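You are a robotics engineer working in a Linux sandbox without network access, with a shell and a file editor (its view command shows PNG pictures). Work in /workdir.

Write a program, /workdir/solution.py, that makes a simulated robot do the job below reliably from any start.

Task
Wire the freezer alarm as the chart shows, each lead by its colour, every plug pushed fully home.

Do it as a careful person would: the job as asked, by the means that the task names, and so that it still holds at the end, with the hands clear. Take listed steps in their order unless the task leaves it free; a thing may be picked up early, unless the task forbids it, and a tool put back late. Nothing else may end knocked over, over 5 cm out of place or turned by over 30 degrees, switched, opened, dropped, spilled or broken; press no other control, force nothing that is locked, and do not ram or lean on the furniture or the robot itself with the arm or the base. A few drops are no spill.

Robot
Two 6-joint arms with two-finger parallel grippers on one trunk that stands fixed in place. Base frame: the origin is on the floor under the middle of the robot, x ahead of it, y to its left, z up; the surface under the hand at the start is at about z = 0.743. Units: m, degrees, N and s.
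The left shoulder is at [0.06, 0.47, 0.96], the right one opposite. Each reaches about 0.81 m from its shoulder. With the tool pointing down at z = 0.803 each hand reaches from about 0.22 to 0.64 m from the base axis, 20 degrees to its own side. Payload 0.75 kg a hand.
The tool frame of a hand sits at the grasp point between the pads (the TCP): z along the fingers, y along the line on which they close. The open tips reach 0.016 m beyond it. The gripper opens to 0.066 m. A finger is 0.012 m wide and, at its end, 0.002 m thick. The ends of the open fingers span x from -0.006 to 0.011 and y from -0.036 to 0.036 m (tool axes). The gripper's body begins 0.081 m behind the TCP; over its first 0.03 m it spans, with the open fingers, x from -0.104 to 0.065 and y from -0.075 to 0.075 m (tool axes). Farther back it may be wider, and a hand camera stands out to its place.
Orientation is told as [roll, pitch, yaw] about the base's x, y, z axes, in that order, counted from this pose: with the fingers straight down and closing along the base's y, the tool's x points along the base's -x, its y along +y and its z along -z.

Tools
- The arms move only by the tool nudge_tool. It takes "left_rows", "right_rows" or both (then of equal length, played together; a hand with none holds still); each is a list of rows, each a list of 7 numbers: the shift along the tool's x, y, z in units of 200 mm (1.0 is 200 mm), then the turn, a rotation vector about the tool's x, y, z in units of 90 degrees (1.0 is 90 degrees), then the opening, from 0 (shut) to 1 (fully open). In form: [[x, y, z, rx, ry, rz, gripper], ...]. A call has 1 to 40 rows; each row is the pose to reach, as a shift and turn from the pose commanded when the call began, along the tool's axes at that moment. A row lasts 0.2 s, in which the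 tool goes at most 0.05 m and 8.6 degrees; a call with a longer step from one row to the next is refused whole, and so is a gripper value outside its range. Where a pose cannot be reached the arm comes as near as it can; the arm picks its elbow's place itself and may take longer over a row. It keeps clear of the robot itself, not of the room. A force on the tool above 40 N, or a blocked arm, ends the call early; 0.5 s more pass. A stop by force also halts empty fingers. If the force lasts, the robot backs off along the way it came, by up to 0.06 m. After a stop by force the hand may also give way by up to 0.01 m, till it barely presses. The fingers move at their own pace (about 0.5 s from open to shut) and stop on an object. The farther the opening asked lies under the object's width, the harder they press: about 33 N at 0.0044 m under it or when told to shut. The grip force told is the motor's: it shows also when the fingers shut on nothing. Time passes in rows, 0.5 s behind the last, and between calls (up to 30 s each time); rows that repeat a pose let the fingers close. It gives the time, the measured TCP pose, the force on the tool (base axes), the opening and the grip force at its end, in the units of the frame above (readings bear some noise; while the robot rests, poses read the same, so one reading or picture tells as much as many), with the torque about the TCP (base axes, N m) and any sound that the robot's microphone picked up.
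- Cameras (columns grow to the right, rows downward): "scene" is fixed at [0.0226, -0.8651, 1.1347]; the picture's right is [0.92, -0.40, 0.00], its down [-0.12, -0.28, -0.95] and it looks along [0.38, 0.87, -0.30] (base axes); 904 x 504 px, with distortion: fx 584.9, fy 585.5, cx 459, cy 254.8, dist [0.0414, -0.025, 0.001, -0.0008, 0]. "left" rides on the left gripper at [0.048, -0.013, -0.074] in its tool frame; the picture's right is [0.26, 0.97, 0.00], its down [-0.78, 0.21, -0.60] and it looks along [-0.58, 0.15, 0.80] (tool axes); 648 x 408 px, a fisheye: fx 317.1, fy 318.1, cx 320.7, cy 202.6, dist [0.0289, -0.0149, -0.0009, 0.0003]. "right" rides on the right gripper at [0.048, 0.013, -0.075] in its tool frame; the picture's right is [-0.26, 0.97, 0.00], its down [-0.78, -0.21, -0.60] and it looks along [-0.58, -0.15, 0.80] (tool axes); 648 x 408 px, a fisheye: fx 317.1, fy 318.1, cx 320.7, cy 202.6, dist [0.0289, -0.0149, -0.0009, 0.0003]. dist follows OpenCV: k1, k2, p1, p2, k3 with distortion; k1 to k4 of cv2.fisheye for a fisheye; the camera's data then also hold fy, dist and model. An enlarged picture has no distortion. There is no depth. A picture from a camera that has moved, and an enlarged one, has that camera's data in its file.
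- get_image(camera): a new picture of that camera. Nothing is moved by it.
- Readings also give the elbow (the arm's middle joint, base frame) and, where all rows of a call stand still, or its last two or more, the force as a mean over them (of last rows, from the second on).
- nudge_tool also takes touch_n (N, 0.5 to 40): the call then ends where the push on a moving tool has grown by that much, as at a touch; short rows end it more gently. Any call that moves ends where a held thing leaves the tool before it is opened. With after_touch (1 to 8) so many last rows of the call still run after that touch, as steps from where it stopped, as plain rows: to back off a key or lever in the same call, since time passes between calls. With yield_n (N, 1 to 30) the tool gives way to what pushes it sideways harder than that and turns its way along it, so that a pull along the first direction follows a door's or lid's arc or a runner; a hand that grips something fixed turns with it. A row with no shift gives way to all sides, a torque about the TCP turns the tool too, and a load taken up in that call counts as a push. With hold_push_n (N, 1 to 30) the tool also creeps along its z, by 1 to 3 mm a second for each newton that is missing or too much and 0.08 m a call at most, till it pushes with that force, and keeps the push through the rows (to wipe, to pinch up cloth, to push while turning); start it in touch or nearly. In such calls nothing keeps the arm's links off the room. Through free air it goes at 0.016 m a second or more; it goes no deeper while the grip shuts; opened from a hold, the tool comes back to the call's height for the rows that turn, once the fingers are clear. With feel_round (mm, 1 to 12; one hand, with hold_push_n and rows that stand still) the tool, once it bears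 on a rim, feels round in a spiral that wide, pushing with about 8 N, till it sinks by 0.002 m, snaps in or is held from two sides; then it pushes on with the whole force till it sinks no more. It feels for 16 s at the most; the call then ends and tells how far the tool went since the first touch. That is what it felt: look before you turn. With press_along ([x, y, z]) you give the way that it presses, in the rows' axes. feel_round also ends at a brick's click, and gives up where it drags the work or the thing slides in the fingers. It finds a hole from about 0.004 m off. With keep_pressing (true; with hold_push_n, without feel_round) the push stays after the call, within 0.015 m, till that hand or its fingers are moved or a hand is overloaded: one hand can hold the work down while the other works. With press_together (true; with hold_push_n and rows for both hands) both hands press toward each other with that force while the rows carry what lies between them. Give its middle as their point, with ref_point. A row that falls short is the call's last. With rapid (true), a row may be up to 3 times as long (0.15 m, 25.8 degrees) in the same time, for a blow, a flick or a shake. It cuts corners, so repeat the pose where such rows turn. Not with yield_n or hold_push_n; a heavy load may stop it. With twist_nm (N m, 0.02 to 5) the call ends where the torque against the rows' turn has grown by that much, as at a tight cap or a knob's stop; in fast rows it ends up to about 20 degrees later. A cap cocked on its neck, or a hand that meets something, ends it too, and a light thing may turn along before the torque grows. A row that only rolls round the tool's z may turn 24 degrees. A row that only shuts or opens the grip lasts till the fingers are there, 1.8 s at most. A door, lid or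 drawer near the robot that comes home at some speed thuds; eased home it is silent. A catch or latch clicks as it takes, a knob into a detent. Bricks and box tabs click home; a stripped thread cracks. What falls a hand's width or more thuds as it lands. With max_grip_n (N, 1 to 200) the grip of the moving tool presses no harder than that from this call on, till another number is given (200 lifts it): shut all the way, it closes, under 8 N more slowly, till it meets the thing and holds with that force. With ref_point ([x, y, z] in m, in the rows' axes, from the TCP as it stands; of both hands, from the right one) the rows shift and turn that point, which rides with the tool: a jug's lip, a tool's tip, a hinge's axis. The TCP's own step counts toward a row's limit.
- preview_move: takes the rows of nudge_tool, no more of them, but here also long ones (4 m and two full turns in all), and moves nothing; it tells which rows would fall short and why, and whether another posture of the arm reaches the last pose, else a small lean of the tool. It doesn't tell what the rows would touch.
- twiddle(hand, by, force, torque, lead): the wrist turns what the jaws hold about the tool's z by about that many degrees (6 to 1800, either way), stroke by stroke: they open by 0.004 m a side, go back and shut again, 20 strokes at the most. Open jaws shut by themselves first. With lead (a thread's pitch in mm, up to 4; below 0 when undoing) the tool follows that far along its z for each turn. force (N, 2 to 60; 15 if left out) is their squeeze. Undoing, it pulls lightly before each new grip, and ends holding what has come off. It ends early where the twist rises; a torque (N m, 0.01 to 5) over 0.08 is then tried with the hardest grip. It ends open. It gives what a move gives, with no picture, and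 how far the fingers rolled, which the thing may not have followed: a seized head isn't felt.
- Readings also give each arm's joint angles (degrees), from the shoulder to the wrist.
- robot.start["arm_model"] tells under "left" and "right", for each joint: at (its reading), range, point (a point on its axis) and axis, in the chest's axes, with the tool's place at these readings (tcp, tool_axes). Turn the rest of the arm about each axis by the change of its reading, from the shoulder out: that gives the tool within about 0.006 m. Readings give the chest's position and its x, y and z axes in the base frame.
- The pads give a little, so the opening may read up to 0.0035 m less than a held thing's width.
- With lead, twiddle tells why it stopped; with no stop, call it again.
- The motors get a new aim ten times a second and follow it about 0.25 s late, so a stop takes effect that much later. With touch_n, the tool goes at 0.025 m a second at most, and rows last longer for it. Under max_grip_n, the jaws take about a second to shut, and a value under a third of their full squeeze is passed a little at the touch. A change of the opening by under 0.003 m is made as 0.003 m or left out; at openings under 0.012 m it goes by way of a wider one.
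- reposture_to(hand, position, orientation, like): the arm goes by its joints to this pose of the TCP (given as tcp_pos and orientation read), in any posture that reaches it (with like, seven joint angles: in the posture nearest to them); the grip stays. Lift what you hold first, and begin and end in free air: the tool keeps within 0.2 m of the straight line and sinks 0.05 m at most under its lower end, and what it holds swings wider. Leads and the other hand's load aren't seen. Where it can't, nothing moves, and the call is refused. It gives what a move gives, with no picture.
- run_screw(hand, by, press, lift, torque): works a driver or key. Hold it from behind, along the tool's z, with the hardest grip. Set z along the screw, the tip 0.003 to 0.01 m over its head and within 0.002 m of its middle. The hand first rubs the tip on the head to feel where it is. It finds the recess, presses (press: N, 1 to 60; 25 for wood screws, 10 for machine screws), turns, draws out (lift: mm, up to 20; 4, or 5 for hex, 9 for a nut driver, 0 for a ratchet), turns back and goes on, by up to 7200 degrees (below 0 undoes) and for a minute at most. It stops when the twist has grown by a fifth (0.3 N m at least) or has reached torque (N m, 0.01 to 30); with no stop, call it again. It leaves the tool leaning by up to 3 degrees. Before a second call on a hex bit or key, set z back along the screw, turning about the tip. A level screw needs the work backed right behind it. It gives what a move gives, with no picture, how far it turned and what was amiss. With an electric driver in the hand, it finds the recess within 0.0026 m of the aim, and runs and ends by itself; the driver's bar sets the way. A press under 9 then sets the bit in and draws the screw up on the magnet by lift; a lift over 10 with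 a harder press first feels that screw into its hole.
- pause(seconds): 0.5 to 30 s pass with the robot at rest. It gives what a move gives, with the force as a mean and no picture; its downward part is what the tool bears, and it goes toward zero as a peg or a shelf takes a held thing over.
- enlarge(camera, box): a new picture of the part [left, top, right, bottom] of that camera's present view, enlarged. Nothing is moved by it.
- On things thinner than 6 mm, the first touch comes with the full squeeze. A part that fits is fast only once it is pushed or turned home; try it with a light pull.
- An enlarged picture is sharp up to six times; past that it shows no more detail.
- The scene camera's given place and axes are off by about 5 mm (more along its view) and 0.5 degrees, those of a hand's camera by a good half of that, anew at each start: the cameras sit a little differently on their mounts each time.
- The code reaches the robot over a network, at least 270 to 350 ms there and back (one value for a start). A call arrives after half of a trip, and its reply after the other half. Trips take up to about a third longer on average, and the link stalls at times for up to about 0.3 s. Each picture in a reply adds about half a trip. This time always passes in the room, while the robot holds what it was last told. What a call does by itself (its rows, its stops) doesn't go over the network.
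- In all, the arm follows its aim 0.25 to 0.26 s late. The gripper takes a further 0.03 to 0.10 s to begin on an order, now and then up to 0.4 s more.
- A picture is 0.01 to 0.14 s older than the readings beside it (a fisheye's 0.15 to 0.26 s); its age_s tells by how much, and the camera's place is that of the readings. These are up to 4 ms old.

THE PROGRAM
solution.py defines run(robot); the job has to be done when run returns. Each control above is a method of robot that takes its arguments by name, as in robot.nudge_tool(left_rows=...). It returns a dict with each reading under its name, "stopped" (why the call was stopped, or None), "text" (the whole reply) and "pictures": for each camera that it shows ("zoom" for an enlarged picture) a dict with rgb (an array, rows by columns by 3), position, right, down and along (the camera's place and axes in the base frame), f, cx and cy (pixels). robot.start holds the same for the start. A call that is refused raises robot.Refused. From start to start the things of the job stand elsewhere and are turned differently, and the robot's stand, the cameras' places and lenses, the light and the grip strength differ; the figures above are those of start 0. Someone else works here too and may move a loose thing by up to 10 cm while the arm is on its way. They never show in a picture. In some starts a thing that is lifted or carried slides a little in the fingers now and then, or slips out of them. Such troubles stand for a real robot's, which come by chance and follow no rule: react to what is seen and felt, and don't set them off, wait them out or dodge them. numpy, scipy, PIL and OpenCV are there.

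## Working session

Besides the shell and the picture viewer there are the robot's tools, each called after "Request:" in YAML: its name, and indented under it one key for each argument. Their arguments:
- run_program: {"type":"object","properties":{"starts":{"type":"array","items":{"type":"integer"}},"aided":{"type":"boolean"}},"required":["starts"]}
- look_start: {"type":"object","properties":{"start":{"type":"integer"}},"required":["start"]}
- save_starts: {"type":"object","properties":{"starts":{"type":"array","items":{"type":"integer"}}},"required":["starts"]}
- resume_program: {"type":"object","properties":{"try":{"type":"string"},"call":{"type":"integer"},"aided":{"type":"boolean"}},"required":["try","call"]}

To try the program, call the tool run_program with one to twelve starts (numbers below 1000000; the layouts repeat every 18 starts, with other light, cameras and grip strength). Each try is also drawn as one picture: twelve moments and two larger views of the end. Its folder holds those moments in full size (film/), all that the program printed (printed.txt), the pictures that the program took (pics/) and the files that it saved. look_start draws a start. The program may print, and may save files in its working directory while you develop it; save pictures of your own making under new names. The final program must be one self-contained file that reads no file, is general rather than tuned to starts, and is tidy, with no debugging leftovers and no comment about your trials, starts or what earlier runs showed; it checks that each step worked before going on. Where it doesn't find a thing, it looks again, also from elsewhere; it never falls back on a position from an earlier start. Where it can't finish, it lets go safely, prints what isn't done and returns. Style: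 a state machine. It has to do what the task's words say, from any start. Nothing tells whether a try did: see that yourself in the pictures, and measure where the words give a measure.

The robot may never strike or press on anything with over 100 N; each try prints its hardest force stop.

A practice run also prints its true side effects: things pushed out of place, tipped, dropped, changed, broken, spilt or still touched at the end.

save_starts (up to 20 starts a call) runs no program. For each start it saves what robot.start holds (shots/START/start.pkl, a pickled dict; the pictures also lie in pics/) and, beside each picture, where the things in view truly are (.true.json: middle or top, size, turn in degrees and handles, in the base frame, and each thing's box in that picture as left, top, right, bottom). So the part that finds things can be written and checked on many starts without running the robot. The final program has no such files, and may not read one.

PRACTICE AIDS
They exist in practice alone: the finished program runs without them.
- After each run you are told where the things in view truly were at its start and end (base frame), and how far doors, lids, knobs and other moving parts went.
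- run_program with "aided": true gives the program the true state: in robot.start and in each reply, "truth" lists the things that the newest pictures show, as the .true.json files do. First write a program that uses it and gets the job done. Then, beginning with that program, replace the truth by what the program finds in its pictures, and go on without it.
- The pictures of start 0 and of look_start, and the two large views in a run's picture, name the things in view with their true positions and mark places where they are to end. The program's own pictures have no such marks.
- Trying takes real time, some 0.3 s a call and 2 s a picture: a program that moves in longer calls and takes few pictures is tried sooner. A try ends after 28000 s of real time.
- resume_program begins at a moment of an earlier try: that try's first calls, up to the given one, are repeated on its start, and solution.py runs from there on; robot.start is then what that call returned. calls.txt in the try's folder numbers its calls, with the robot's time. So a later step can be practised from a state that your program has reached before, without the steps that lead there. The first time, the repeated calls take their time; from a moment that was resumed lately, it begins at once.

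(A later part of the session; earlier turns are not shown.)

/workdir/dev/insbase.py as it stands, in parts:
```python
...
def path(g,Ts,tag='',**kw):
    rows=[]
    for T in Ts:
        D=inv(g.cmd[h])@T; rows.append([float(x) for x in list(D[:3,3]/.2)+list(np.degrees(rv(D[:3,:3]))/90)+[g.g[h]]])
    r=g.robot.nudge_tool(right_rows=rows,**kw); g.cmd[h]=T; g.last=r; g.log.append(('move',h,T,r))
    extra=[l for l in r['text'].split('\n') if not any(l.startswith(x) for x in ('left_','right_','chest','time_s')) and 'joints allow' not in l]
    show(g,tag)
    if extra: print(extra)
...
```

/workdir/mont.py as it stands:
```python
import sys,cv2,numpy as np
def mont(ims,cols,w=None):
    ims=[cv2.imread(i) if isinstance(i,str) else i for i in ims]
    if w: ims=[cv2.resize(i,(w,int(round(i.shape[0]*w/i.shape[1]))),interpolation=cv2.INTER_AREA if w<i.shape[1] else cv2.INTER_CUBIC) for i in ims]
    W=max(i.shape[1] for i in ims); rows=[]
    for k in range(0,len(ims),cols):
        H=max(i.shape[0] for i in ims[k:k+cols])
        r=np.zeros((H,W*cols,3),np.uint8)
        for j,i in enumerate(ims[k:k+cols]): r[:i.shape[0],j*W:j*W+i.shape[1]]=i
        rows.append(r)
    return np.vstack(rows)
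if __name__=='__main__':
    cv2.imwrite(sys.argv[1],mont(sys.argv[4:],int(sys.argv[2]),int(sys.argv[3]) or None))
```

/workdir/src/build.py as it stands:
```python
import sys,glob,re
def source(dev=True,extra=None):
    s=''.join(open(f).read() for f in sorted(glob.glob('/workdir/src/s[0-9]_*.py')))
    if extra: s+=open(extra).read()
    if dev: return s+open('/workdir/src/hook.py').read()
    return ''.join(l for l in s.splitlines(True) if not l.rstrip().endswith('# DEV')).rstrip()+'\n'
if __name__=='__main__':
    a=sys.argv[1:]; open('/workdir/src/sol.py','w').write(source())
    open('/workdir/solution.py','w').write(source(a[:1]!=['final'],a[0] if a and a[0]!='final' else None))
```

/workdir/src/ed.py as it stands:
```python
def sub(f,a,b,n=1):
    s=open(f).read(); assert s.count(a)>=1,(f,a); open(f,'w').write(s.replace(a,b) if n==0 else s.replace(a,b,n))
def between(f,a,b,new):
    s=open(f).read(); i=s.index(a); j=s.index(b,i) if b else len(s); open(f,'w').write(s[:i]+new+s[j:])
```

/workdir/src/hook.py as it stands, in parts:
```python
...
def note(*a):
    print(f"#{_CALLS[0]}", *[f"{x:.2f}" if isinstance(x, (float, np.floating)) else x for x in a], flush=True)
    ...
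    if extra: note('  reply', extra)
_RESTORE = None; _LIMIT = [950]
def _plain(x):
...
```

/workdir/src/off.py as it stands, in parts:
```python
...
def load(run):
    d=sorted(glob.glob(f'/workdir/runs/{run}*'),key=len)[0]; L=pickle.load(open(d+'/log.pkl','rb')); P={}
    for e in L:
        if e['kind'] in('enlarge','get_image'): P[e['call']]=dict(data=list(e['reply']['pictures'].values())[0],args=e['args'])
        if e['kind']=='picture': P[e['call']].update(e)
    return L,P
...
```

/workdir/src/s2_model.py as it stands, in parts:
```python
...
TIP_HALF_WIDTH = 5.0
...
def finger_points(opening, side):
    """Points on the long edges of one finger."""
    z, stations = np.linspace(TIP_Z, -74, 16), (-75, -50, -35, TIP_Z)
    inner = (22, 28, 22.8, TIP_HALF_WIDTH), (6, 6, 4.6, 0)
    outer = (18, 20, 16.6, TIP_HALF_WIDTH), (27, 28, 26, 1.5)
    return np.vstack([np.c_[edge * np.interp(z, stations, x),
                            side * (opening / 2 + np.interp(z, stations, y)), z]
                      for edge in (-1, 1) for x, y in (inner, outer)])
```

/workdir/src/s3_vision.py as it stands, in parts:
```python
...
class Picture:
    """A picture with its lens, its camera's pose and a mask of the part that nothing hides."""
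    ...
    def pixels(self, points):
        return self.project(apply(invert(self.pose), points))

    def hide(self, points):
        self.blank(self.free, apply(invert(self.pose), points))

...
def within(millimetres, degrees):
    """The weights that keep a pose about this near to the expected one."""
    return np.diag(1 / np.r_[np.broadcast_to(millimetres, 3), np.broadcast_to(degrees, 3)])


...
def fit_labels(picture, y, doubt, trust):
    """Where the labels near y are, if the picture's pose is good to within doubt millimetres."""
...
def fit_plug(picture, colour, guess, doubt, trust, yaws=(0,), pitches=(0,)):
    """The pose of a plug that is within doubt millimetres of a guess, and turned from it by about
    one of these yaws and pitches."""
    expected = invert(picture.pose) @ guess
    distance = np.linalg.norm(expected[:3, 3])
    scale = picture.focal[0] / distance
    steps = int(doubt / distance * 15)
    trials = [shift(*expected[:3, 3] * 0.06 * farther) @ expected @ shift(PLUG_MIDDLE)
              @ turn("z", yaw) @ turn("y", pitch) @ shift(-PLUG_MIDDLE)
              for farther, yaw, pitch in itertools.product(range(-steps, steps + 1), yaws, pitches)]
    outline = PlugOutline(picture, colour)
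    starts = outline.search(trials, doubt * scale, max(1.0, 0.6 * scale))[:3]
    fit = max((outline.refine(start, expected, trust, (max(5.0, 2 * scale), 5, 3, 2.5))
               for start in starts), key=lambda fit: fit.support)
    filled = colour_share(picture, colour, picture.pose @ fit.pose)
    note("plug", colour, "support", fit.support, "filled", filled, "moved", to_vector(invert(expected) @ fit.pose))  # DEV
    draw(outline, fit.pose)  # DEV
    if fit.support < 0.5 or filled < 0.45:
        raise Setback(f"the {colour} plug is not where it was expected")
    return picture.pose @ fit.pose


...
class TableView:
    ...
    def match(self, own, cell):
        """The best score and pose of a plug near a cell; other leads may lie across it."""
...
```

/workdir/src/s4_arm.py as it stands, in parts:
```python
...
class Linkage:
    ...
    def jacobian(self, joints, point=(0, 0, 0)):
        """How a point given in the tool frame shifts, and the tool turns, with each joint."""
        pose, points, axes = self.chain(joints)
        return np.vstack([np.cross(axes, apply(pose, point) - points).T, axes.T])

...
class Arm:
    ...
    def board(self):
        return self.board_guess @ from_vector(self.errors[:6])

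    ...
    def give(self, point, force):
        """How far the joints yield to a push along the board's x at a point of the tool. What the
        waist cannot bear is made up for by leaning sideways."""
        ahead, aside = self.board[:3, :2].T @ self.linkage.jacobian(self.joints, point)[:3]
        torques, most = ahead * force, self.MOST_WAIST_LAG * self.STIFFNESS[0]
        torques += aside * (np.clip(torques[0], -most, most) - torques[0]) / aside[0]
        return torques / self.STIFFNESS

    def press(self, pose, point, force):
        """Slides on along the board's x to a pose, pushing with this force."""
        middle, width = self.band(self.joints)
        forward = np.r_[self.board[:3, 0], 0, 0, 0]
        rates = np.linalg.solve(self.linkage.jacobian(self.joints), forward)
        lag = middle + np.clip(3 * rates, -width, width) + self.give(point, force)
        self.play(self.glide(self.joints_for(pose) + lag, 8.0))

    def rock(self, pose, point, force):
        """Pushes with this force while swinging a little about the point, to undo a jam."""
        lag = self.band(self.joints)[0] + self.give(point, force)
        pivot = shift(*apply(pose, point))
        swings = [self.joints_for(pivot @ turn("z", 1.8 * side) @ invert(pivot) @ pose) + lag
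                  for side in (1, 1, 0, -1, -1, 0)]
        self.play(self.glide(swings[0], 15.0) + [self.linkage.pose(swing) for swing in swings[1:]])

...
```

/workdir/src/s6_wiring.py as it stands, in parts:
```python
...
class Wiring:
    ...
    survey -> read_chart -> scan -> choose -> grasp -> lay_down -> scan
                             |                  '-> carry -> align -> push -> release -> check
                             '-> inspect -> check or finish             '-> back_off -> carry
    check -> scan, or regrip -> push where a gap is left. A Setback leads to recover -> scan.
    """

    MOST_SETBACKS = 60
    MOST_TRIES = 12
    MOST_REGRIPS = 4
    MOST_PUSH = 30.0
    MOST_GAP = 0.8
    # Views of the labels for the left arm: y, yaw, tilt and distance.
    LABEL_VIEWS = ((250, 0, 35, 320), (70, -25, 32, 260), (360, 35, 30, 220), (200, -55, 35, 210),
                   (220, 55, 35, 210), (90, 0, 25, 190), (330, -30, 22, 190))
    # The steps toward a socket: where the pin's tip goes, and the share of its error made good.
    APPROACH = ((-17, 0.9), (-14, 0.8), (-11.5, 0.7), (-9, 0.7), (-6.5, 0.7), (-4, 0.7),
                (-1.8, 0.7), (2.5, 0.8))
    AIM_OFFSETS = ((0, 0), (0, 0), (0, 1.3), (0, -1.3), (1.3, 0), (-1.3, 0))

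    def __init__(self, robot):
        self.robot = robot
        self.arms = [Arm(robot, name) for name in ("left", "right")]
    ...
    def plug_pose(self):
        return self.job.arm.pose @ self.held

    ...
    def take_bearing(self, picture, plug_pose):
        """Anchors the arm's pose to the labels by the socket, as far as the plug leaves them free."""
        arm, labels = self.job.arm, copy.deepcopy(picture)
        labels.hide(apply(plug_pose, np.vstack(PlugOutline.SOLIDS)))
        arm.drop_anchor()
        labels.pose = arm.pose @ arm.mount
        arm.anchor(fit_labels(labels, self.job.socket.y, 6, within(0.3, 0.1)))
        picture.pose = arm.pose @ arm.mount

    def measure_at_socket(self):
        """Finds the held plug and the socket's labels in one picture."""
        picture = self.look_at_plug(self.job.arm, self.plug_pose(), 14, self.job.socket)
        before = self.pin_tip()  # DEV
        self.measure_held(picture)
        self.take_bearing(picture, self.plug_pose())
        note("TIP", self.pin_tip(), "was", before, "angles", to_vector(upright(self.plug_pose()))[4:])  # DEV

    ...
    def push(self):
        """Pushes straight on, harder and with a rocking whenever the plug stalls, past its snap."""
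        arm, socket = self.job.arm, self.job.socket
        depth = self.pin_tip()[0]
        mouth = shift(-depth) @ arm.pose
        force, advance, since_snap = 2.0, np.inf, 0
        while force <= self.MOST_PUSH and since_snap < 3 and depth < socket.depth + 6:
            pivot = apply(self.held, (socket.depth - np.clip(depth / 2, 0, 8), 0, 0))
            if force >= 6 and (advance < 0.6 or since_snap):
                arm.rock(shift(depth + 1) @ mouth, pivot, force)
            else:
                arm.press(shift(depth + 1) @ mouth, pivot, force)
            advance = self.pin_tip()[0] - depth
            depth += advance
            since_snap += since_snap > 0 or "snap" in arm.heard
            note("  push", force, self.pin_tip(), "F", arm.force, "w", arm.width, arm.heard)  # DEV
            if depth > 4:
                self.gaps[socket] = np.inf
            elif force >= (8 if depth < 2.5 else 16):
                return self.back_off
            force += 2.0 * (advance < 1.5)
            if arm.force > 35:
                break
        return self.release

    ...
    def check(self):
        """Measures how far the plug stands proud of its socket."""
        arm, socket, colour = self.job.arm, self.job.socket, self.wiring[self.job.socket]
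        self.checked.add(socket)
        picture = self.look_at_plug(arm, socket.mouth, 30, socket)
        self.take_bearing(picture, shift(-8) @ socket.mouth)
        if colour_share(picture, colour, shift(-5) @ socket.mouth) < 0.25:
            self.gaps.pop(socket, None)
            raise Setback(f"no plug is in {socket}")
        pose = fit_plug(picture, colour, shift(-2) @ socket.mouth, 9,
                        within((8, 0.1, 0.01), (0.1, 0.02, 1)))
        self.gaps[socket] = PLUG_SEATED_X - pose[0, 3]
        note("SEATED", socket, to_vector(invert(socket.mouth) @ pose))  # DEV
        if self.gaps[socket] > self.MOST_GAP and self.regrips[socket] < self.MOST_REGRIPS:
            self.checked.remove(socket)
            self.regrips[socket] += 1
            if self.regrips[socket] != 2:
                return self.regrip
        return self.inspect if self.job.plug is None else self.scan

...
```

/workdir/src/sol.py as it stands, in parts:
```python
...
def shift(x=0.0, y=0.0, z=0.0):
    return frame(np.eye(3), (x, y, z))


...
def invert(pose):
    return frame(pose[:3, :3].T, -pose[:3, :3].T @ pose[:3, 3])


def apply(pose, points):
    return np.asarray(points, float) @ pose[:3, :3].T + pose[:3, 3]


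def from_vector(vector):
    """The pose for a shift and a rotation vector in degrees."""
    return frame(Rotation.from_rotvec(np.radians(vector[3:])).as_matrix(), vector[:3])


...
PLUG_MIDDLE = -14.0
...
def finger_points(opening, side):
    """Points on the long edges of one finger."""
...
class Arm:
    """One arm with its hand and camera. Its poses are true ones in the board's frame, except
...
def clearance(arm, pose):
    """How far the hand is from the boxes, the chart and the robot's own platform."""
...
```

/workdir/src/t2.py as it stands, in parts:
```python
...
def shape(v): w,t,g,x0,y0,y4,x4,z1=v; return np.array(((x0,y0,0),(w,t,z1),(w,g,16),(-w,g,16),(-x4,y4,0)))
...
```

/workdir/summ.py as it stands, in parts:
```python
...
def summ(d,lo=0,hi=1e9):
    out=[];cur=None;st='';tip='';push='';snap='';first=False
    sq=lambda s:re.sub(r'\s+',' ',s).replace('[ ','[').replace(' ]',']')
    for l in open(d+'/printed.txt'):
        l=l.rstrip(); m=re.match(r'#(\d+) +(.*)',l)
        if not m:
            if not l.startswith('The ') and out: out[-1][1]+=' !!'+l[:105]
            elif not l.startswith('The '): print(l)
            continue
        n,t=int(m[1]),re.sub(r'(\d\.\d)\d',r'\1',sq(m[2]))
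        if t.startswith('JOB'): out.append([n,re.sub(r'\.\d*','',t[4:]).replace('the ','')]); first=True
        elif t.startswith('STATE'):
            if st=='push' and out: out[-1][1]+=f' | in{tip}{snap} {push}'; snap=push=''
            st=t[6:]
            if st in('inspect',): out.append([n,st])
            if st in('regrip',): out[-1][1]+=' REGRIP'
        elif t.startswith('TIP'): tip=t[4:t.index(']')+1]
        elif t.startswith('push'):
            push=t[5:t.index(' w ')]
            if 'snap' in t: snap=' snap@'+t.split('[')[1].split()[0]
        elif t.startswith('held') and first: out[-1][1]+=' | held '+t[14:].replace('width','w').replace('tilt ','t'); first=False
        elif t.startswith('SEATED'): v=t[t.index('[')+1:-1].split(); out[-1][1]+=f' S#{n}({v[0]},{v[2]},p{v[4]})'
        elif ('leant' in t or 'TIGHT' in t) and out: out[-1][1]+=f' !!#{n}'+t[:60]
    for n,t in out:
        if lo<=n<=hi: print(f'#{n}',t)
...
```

View /workdir/tmp/a.png

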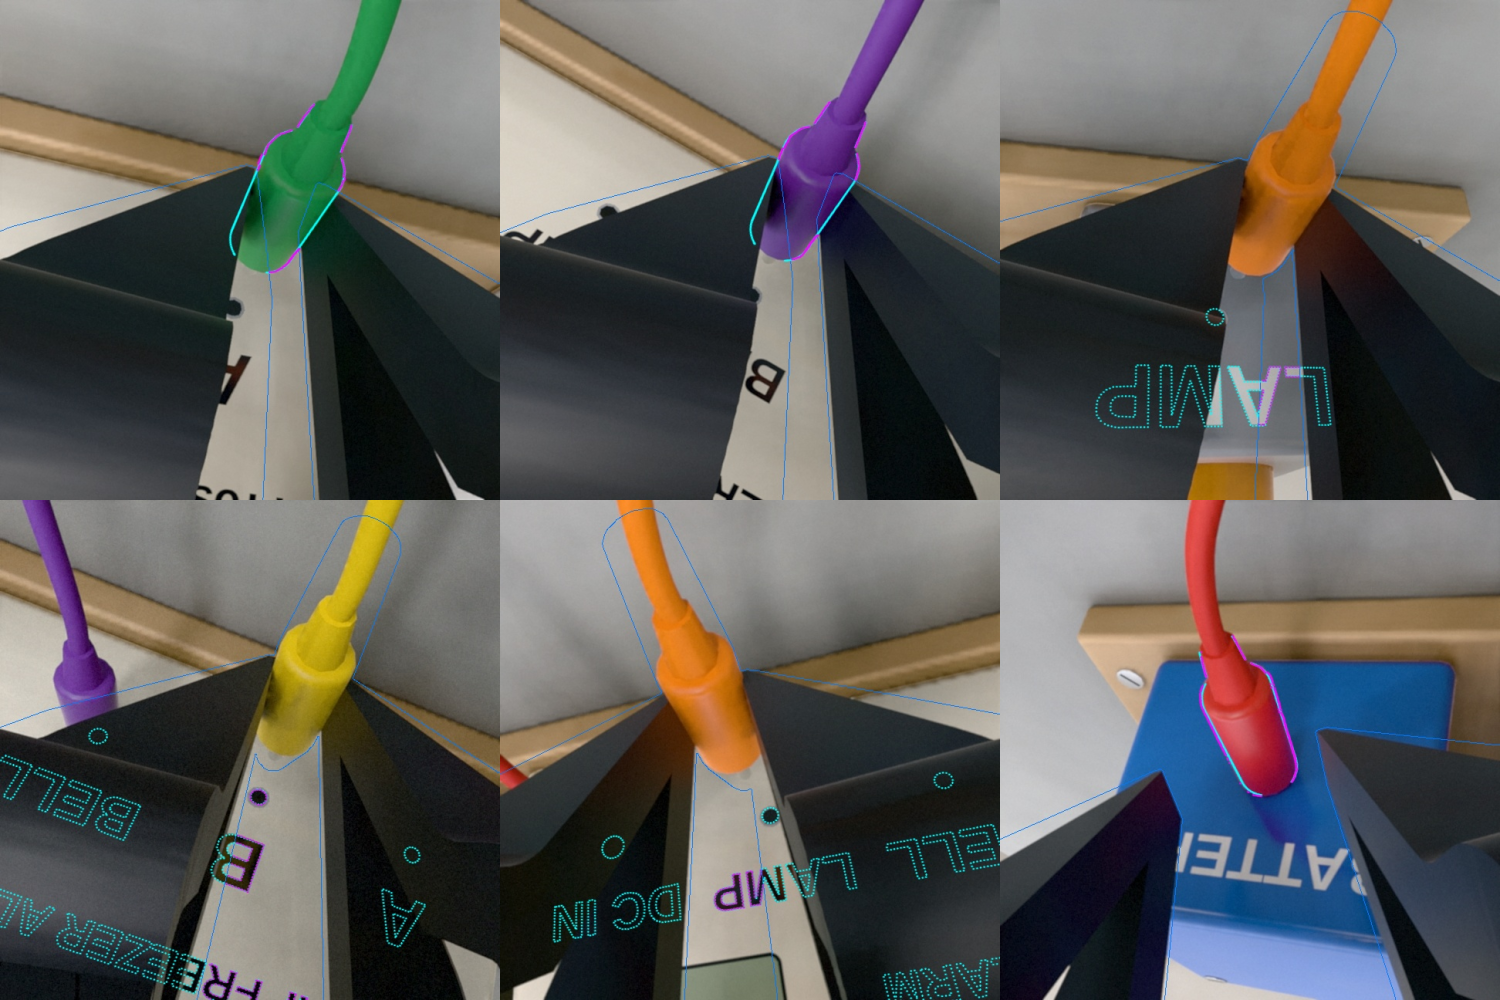

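```bash
cd /workdir/runs; p(){ awk -v a=$2 -v b=$3 '{n=substr($1,2)+0} /^#/&&n>=a&&n<=b&&!/reply|labels|plug /' $1/printed.txt | sed 's/  */ /g' | cut -c1-120; }; p 025_start0 486 509; p 025_start14 112 133; p 025_start14 580 602; p 025_start0 620 636
```

```text
#486 step -1.80 [-1.61 0.45 -0.5 ] aim [0. 0.]
#487 step 2.50 [ 3.12 0.22 -0.13] aim [0. 0.]
#488 held: tips at [-13.57 -0.23 -3.67] tilt 22.23 width 11.50
#488 TIP [2.39 0.18 0.66] was [ 3.06 0.19 -0.02] angles [0.25 0.96]
#488 STATE push
#489 push 2.00 [2.34 0.47 0.93] F 7.75 w 11.50 
#490 push 4.00 [2.37 0.48 0.96] F 9.35 w 11.50 
#491 push 6.00 [2.72 0.56 0.9 ] F 7.44 w 11.50 
#492 push 8.00 [3.27 0.74 1.27] F 10.05 w 11.50 
#493 push 10.00 [5.11 0.78 2.49] F 8.02 w 11.50 
#494 push 10.00 [6.11 0.85 2.5 ] F 14.45 w 11.50 
#495 push 12.00 [6.44 0.77 2.48] F 14.94 w 11.50 
#496 push 14.00 [7.76 0.71 2.97] F 15.64 w 11.50 
#497 push 16.00 [7.96 0.79 2.78] F 22.12 w 11.50 
#498 push 18.00 [8.12 0.61 3.15] F 17.74 w 11.50 
#499 push 20.00 [8.7 0.63 2.84] F 18.16 w 11.50 
#500 push 22.00 [8.95 0.59 3.03] F 23.59 w 11.50 
#501 push 24.00 [9.14 0.53 3.01] F 22.23 w 11.50 
#502 push 26.00 [9.88 0.55 2.74] F 23.97 w 11.50 
#503 push 28.00 [9.93 0.57 2.74] F 32.21 w 11.50 
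#504 push 30.00 [15.05 0.65 5.98] F 23.27 w 11.30 
#505 STATE recover
#505 STATE release
#507 TIGHT PATH 0.00
#508 STATE check
#509 SEATED the LAMP box [-6.48 0.23 -0. -0. -0. 0.59]
#509 STATE regrip
#112 held: tips at [-12.74 0.27 -2.79] tilt 22.61 width 11.60
#112 TIP [2.45 0.04 0.51] was [3.13 0.06 0.31] angles [ 1.14 -0.37]
#112 STATE push
#113 push 2.00 [2.34 0.15 0.72] F 5.17 w 11.60 
#114 push 4.00 [2.34 0.15 0.72] F 10.60 w 11.60 
#115 push 6.00 [ 4.58 -0.33 1.9 ] F 5.82 w 11.60 
#116 push 6.00 [ 4.77 -0.25 1.87] F 11.85 w 11.60 
#117 push 8.00 [ 7.43 -0.19 1.77] F 4.77 w 11.60 
#118 push 8.00 [ 7.4 -0.08 1.85] F 16.79 w 11.60 
#119 push 10.00 [ 8.66 -0.21 1.19] F 9.87 w 11.60 
#120 push 12.00 [ 8.71 -0.04 0.94] F 18.99 w 11.60 
#121 push 14.00 [10.05 0. 0.74] F 12.48 w 11.60 
#122 push 16.00 [10.14 0.12 0.61] F 18.36 w 11.60 
#123 push 18.00 [11.49 -0. 0.2 ] F 15.23 w 11.60 
#124 push 20.00 [11.58 0.15 0.21] F 23.68 w 11.60 
#125 push 22.00 [12.37 0.16 0.49] F 19.51 w 11.60 
#126 push 24.00 [12.48 0.39 0.5 ] F 25.86 w 11.60 
#127 push 26.00 [13.49 -0.3 0.24] F 21.88 w 11.60 
#128 push 28.00 [13.59 0.09 0.26] F 27.81 w 11.60 
#129 push 30.00 [20.41 0.01 4.22] F 22.12 w 11.60 
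#129 STATE release
#131 TIGHT PATH 1.11
#132 STATE check
#133 SEATED the alarm's BELL [-2.46 -0.1 -0. -0. 0. 1.31]
#133 STATE regrip
#580 step 2.50 [ 2.29 -0.42 0.13] aim [0. 0.]
#581 held: tips at [-11.61 0.37 -3.37] tilt 20.07 width 11.60
#581 TIP [ 2.73 -0.41 0.49] was [ 2.57 -0.42 0.48] angles [ 0.79 -0.04]
#581 STATE push
#582 push 2.00 [ 2.72 -0.27 -0. ] F 8.70 w 11.60 
#583 push 4.00 [ 2.69 -0.38 0.17] F 7.38 w 11.60 
#584 push 6.00 [ 3.56 -0.4 1.08] F 4.70 w 11.60 
#585 push 8.00 [ 4.92 -0.51 1.61] F 11.84 w 11.60 
#586 push 10.00 [ 6.2 -0.6 1.55] F 15.11 w 11.60 
#587 push 12.00 [ 6.31 -0.53 1.49] F 15.30 w 11.60 
#588 push 14.00 [ 7.8 -0.24 2.37] F 15.01 w 11.60 
#589 push 16.00 [ 7.98 -0.18 2.19] F 22.72 w 11.60 
#590 push 18.00 [ 8.28 -0.12 2.03] F 17.43 w 11.60 
#591 push 20.00 [ 9.32 -0.27 2.15] F 18.64 w 11.60 
#592 push 22.00 [ 9.43 -0.28 2.08] F 27.91 w 11.60 
#593 push 24.00 [10.95 -0.42 2.59] F 21.91 w 11.60 
#594 push 24.00 [11.44 -0.35 2.54] F 29.24 w 11.60 
#595 push 26.00 [15.25 -0.35 4.2 ] F 21.59 w 11.60 
#596 push 26.00 [19.45 -0.21 5.35] F 26.95 w 11.60 
#597 push 26.00 [19.97 -0.32 5.04] F 34.57 w 11.40 
#598 push 28.00 [20.09 -0.42 4.59] F 33.63 w 11.40 
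#598 STATE release
#600 TIGHT PATH 0.00
#601 STATE check
#602 SEATED the BLACK FREEZER box [-8.18 0. -0. -0. -0. -0.15]
#602 STATE regrip
#620 held: tips at [-14.04 0.66 -3.59] tilt 24.43 width 13.60
#620 TIP [1.93 0.23 0.57] was [2.33 0.18 0.34] angles [-0.05 0.43]
#620 STATE push
#621 push 2.00 [2.36 0.61 0.33] F 3.28 w 13.30 
#622 push 4.00 [2.7 0.73 0.87] F 14.02 w 13.30 
#623 push 6.00 [5.41 0.47 2.8 ] F 6.22 w 11.50 
#624 push 6.00 [7.47 0.67 5.08] F 18.01 w 11.50 
#625 push 6.00 [7.77 0.65 4.86] F 19.48 w 11.50 
#626 push 8.00 [ 9.11 -0.56 4.76] F 14.61 w 11.50 
#627 push 10.00 [ 9.47 -0.11 5.37] F 23.21 w 11.50 
#628 push 12.00 [12.44 -0.56 5.34] F 12.26 w 11.50 
#629 push 12.00 [13.43 -0.32 6.94] F 22.86 w 11.50 snap
#630 push 14.00 [14.86 -0.6 6.74] F 19.91 w 11.50 
#631 push 16.00 [16.45 -0.53 5.6 ] F 12.47 w 11.50 
#631 STATE release
#634 STATE check
#635 STATE recover
#636 STATE scan
```

```bash
cd /workdir; cat src/off.py; cat src/res.py; sed -n '278,286p' runs/025_start6/calls.txt | cut -c1-150; ls runs/025_start6/pics | grep zoom.png | sort -n | awk '{printf "%s ", $1}' | cut -c1-1500
```

```text
import sol,pickle,sys,glob,time,os
from sol import *
sys.path.insert(0,'/workdir')
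from mont import mont
sol._OUT[0]='/workdir/tmp/o'
def load(run):
    d=sorted(glob.glob(f'/workdir/runs/{run}*'),key=len)[0]; L=pickle.load(open(d+'/log.pkl','rb')); P={}
    for e in L:
        if e['kind'] in('enlarge','get_image'): P[e['call']]=dict(data=list(e['reply']['pictures'].values())[0],args=e['args'])
        if e['kind']=='picture': P[e['call']].update(e)
    return L,P
def pic(e):
    p=Picture(e['data'],e['gains']); p.pose=e['pose']; sol._CALLS[0]=e['call']
    for s in(-1,1): p.hide(apply(p.pose@invert(e['mount']),finger_points(e['width'],s)))
    return p
class Rb:
    def __init__(s,L): s.start=L[0]['reply']
def show(files,cols,w): cv2.imwrite('/workdir/tmp/a.png',mont(files,cols,w))
"""res.py RUN CALL [more calls]: builds a solution that goes on from the last state that began at or before CALL."""
import sys,build,copy
open('/workdir/src/sol.py','w').write(build.source())
from off import *
L,P=load(sys.argv[1]); c=max(e['call'] for e in L if e['kind']=='state' and e['call']<=int(sys.argv[2]))
es=[e for e in L if e['kind']=='state' and e['call']==c]; e=dict(es[-1]); s={k:v for k,v in L[0]['reply'].items() if k.startswith(('left_','right_'))}
s['pictures']={n:{k:(v.shape if k=='rgb' else np.asarray(v).tolist()) for k,v in p.items()} for n,p in L[0]['reply']['pictures'].items()}
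e['start']=s
if len(sys.argv)>4: e['state']=sys.argv[4]
open('/workdir/solution.py','w').write(build.source()+f"inf=np.inf\n_RESTORE={e!r}\n_LIMIT[0]={c+int(sys.argv[3]) if len(sys.argv)>3 else 3000}\n")
print('resume at call',c,[x['state'] for x in es])
278 431.7 s nudge_tool
279 435.0 s nudge_tool
280 436.5 s nudge_tool
281 438.3 s nudge_tool
282 438.7 s enlarge
283 440.7 s nudge_tool
284 442.3 s nudge_tool
285 444.2 s nudge_tool
286 445.5 s nudge_tool
012_zoom.png 014_zoom.png 017_zoom.png 019_zoom.png 022_zoom.png 026_zoom.png 029_zoom.png 031_zoom.png 035_zoom.png 038_zoom.png 040_zoom.png 043_zoom.png 046_zoom.png 050_zoom.png 053_zoom.png 055_zoom.png 059_zoom.png 060_zoom.png 075_zoom.png 077_zoom.png 085_zoom.png 091_zoom.png 114_zoom.png 116_zoom.png 123_zoom.png 129_zoom.png 151_zoom.png 153_zoom.png 159_zoom.png 178_zoom.png 180_zoom.png 186_zoom.png 192_zoom.png 213_zoom.png 215_zoom.png 222_zoom.png 227_zoom.png 232_zoom.png 253_zoom.png 255_zoom.png 262_zoom.png 267_zoom.png 272_zoom.png 278_zoom.png 296_zoom.png 310_zoom.png 312_zoom.png 318_zoom.png 324_zoom.png 344_zoom.png 346_zoom.png 352_zoom.png 358_zoom.png 378_zoom.png 380_zoom.png 386_zoom.png 403_zoom.png 405_zoom.png 411_zoom.png 417_zoom.png 437_zoom.png 439_zoom.png 445_zoom.png 450_zoom.png 455_zoom.png 461_zoom.png 477_zoom.png 483_zoom.png 504_zoom.png 518_zoom.png 520_zoom.png 526_zoom.png 531_zoom.png 551_zoom.png 553_zoom.png 560_zoom.png 565_zoom.png 584_zoom.png 586_zoom.png 593_zoom.png 609_zoom.png 611_zoom.png 618_zoom.png 623_zoom.png 642_zoom.png 644_zoom.png 651_zoom.png 656_zoom.png 661_zoom.png 666_zoom.png 686_zoom.png 699_zoom.png 701_zoom.png 707_zoom.png 712_zoom.png 718_zoom.png 723_zoom.png 729_zoom.png 735_zoom.png 740_zoom.png 745_zoom.png 758_zoom.png 773_zoom.png 775_zoom.png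 781_zoom.png 801_zoom.png 803_zoom.png 809_zoom.png 814_zoom.png 819_zoom.png 824_zoom.png 839_zoom.png 853_zoom.png 855_zoom.png 861_zoom.png 866_z
```

```bash
cd /workdir/src; cat > t14.py <<'E'
from off import *
import json
d='/workdir/runs/025_start6/'
st=pickle.load(open('/workdir/shots/6/start.pkl','rb'))
class R: start=st
arm=Arm(R,'left'); mount=from_vector(np.array([-1.09,-3.78,4.34,0.1,0.02,-0.19]))@arm.mount
print(mount[:3,3])
calls=[int(l.split()[0]) for l in open(d+'calls.txt') if 'enlarge' in l]
files=sorted(glob.glob(d+'pics/*_zoom.png'),key=lambda f:int(os.path.basename(f).split('_')[0]))
F=dict(zip(calls,files))
def get(c):
    j=json.load(open(F[c][:-3]+'json')); j['rgb']=cv2.imread(F[c])[...,::-1]; p=Picture(j); p.pose=mount; return p
if __name__=='__main__':
  out=[]
  for c,w in ((282,11.5),(832,28),(14,36),(629,28)):
    p=get(c); print(c,p.size,p.focal)
    for s in(-1,1): p.hide(finger_points(w,s))
    im=np.ascontiguousarray((255*(p.rgb/255)**.6).astype(np.uint8)[...,::-1]); im[cv2.Canny(np.uint8(p.free*255),50,100)>0]=(255,120,0)
    cv2.imwrite(f'/workdir/tmp/f{c}.png',im); c0=np.zeros((650,750,3),np.uint8); c0[:im.shape[0],:im.shape[1]]=im[:650,:750]; out.append(c0)
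  cv2.imwrite('/workdir/tmp/a.png',np.vstack([np.hstack(out[:2]),np.hstack(out[2:])]))
E
python3 build.py; python3 t14.py
```

```text
[ 44.05 -17.11 -71.28]
282 [648 648] [709.2 709.2]
832 [648 648] [746.1 746.1]
14 [648 648] [392.2 392.2]
629 [648 648] [708.9 708.9]
```

View /workdir/tmp/a.png

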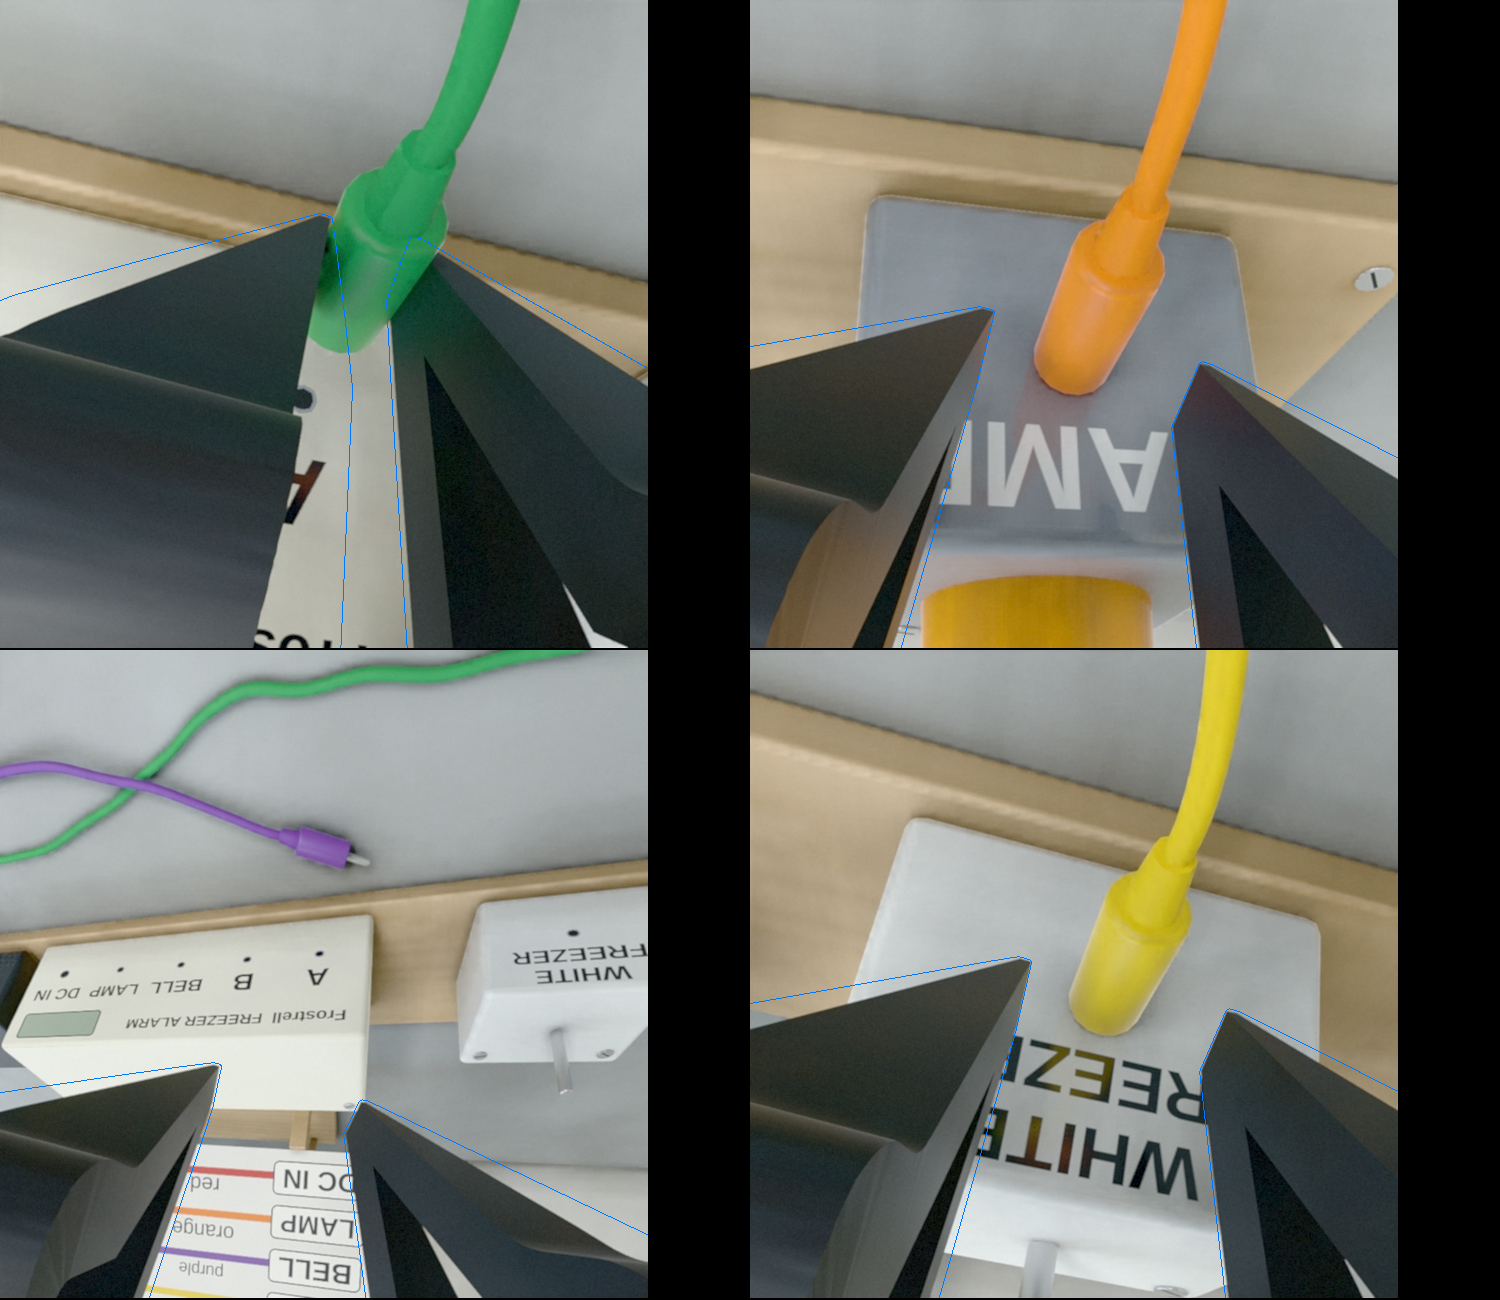

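```bash
cd /workdir/src; cat > t15.py <<'E'
from t14 import *
for c,w,px in ((282,11.5,[(330,218),(312,316),(294,414),(302,420),(300,440),(280,530),(254,648)]),(832,28,[(240,313),(130,512),(90,507),(55,540),(18,648)]),(14,36,[(218,416),(135,516),(100,512),(50,570),(28,648)])):
    p=get(c)
    for u in px:
        r=mount[:3,:3]@np.r_[(np.array(u)-p.centre)/p.focal,1]; o=mount[:3,3]
        t=(-(w/2+0.09*(16-o[2]))-o[1])/(r[1]-0.09*r[2]); print(c,u,o+t*r)
p=get(282); P=finger_points(11.5,-1); px=p.pixels(P); h=cv2.convexHull(np.float32(px),returnPoints=False)[:,0]
print(np.c_[P[h],px[h],apply(invert(mount),P[h])])
E
python3 t15.py
```

```text
[ 44.05 -17.11 -71.28]
282 (330, 218) [ 5.05 -5.73 16.24]
282 (312, 316) [  6.16  -8.14 -10.54]
282 (294, 414) [  6.84  -9.62 -27.02]
282 (302, 420) [ 13.31 -10.35 -35.17]
282 (300, 440) [ 14.13 -10.62 -38.07]
282 (280, 530) [ 11.83 -11.11 -43.57]
282 (254, 648) [  9.39 -11.67 -49.78]
832 (240, 313) [  6.1  -14.26  13.13]
832 (130, 512) [ 18.83 -19.2  -41.83]
832 (90, 507) [ 26.15 -19.99 -50.53]
832 (55, 540) [ 27.95 -20.34 -54.41]
832 (18, 648) [ 26.01 -20.57 -57.02]
14 (218, 416) [  6.21 -18.24  13.39]
14 (135, 516) [ 18.98 -23.2  -41.82]
14 (100, 512) [ 25.44 -23.92 -49.73]
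14 (50, 570) [ 26.13 -24.49 -56.07]
14 (28, 648) [ 22.63 -24.72 -58.68]
[[   28.     -11.75   -50.     349.96   387.71     1.03     0.86    27.15]
 [   26.56   -11.75   -56.     343.15   535.32     0.66     5.56    23.17]
 [   25.12   -11.75   -62.     333.51   744.28     0.28    10.25    19.18]
 [   22.24   -11.75   -74.     293.68  1607.98    -0.46    19.64    11.21]
 [   18.08   -32.79   -74.   -1095.4   1630.82   -21.86    18.5     10.37]
 [   18.56   -33.03   -68.    -724.91  1056.76   -21.97    14.5     14.87]
 [   19.52   -33.51   -56.    -335.98   558.2    -22.18     6.5     23.87]
 [   20.     -33.75   -50.    -234.08   427.57   -22.29     2.5     28.37]
 [   18.64   -32.95   -44.    -131.79   368.04   -21.87     0.14    34.1 ]
 [   17.28   -32.15   -38.     -58.9    325.63   -21.44    -2.22    39.82]
 [   15.92   -30.31   -32.      12.42   297.5    -20.01    -4.36    45.7 ]
 [   13.19   -24.54   -20.     137.11   264.48   -15.15    -8.21    57.8 ]
 [    5.      -7.25    16.     318.85   216.36    -0.55   -19.74    94.07]
 [    5.      -5.75    16.     329.76   219.06     0.9    -19.43    94.3 ]
 [    9.19    -6.83     4.     331.06   229.17     0.93   -15.75    82.09]
 [   19.66    -9.54   -26.     337.01   275.4      1.02    -6.53    51.56]
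 [   21.75   -10.08   -32.     339.16   292.1      1.04    -4.69    45.46]
 [   23.84   -10.63   -38.     341.77   314.04     1.04    -2.84    39.35]
 [   25.92   -11.19   -44.     345.11   344.12     1.04    -0.99    33.25]]
```

```bash
cd /workdir/src; python3 - <<'E'
from ed import *
sub('s2_model.py',"inner = (22, 28, 22.8, TIP_HALF_WIDTH), (6, 6, 4.6, 0)","inner = (22, 27, 22, TIP_HALF_WIDTH), (10.2, 7.4, 5.7, 0)")
E
python3 build.py; python3 t14.py; cd ..; python3 mont.py tmp/a.png 3 400 tmp/f282.png tmp/f832.png tmp/f14.png
```

```text
[ 44.05 -17.11 -71.28]
282 [648 648] [709.2 709.2]
832 [648 648] [746.1 746.1]
14 [648 648] [392.2 392.2]
629 [648 648] [708.9 708.9]
```

View /workdir/tmp/a.png

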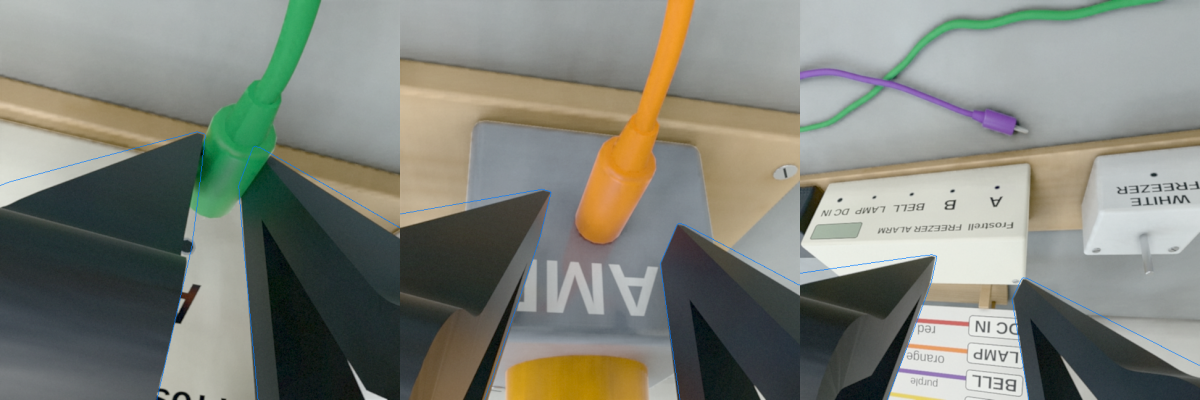

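```bash
cd /workdir; python3 - <<'E'
import re,glob,numpy as np
np.set_printoptions(precision=2,suppress=True)
R=[]
for d in glob.glob('runs/025_*'):
    for l in open(d+'/printed.txt'):
        m=re.match(r'#(\d+) labels (\S+) support (\S+) moved \[(.*)\]',l)
        if m and int(m[1])>55: R.append([float(m[3]),*map(float,m[4].split())])
R=np.array(R); print(len(R)); print(np.percentile(R,[0,1,10,50,90,99,100],axis=0))
E
```

```text
205
[[ 0.79 -1.22 -1.04 -0.5  -0.09 -0.02 -0.11]
 [ 0.85 -0.77 -0.85 -0.39 -0.08 -0.02 -0.04]
 [ 0.91 -0.05 -0.25 -0.17 -0.05 -0.01 -0.01]
 [ 0.97  0.19  0.18  0.12 -0.01 -0.01  0.  ]
 [ 1.    0.49  0.61  0.54  0.02 -0.    0.01]
 [ 1.    0.63  1.06  0.75  0.08  0.01  0.02]
 [ 1.    0.71  1.28  0.8   0.12  0.02  0.03]]
```

```bash
cd /workdir/src; python3 - <<'E'
from ed import *
sub('s4_arm.py','''        """How far the joints yield to a push along the board's x at a point of the tool. What the
        waist cannot bear is made up for by leaning sideways."""
        ahead, aside = self.board[:3, :2].T @ self.linkage.jacobian(self.joints, point)[:3]
        torques, most = ahead * force, self.MOST_WAIST_LAG * self.STIFFNESS[0]
        torques += aside * (np.clip(torques[0], -most, most) - torques[0]) / aside[0]
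''','''        """How far the joints yield to a force in the board's axes at a point of the tool. What the
        waist cannot bear is made up for by leaning sideways."""
        levers = self.board[:3, :3].T @ self.linkage.jacobian(self.joints, point)[:3]
        torques, most = force @ levers, self.MOST_WAIST_LAG * self.STIFFNESS[0]
        torques += levers[1] * (np.clip(torques[0], -most, most) - torques[0]) / levers[1, 0]
''')
sub('s6_wiring.py','''        force, advance, since_snap = 2.0, np.inf, 0
        while force <= self.MOST_PUSH and since_snap < 3 and depth < socket.depth + 6:
            pivot = apply(self.held, (socket.depth - np.clip(depth / 2, 0, 8), 0, 0))
            if force >= 6 and (advance < 0.6 or since_snap):
                arm.rock(shift(depth + 1) @ mouth, pivot, force)
            else:
                arm.press(shift(depth + 1) @ mouth, pivot, force)
''','''        deepest = min(socket.depth + 6, depth + self.gaps.get(socket, np.inf) + 3.5)
        force, advance, since_snap = 2.0, np.inf, 0
        while force <= self.PUSHES[self.regrips[socket]] and since_snap < 3 and depth < deepest:
            pivot = apply(self.held, (socket.depth - np.clip(depth / 2, 0, 8), 0, 0))
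            height = apply(self.plug_pose(), (PLUG_MIDDLE, 0, 0))[2]
            levelling = np.interp(height, (-2.8, -0.8, 0.8, 2.8), (8, 0, 0, -8))
            move = arm.rock if force >= 6 and (advance < 0.6 or since_snap) else arm.press
            move(shift(depth + 1) @ mouth, pivot, np.array([force, 0, levelling]))
''')
sub('s6_wiring.py','''"F", arm.force, "w", arm.width, arm.heard)  # DEV''','''"F", arm.force, "w", arm.width, move.__name__, "h", height, arm.heard)  # DEV''')
sub('s6_wiring.py','''            if arm.force > 35:
                break''','''            if arm.force > 35 or clearance(arm, arm.pose) < 0.3:
                break''')
sub('s6_wiring.py','''    MOST_REGRIPS = 4
    MOST_PUSH = 30.0
    MOST_GAP = 0.8
''','''    MOST_GAP = 0.8
    # The hardest push on a plug in newtons, for the first grip and for each new one.
    PUSHES = (24, 26, 28, 30, 30, 32, 32)
''')
sub('s6_wiring.py',"self.regrips[socket] < self.MOST_REGRIPS:","self.regrips[socket] + 1 < len(self.PUSHES):")
sub('s6_wiring.py',"fit_labels(labels, self.job.socket.y, 6, within(0.3, 0.1)))\n        picture.pose = arm.pose @ arm.mount","fit_labels(labels, self.job.socket.y, 4, within(0.3, 0.1)))\n        picture.pose = arm.pose @ arm.mount")
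sub('s6_wiring.py','''        """Finds the held plug and the socket's labels in one picture."""''','''        """Finds the held plug and, where they show between the fingers, the socket's labels."""''')
sub('s6_wiring.py','''        self.take_bearing(picture, self.plug_pose())
''','''        with contextlib.suppress(Setback):
            self.take_bearing(picture, self.plug_pose())
        if np.allclose(self.job.arm.trim, np.eye(4)): note("NO BEARING")  # DEV
''')
sub('s3_vision.py',"if fit.support < 0.5 or filled < 0.45:","if fit.support < (0.35 if filled > 0.95 else 0.5) or filled < 0.45:")
E
sed -i "s/('leant' in t or 'TIGHT' in t)/('leant' in t or 'TIGHT' in t or 'NO BEAR' in t)/" ../summ.py; sed -i 's/_LIMIT = \[950\]/_LIMIT = [1200]/' hook.py; python3 build.py
```

```text
(no output)
```

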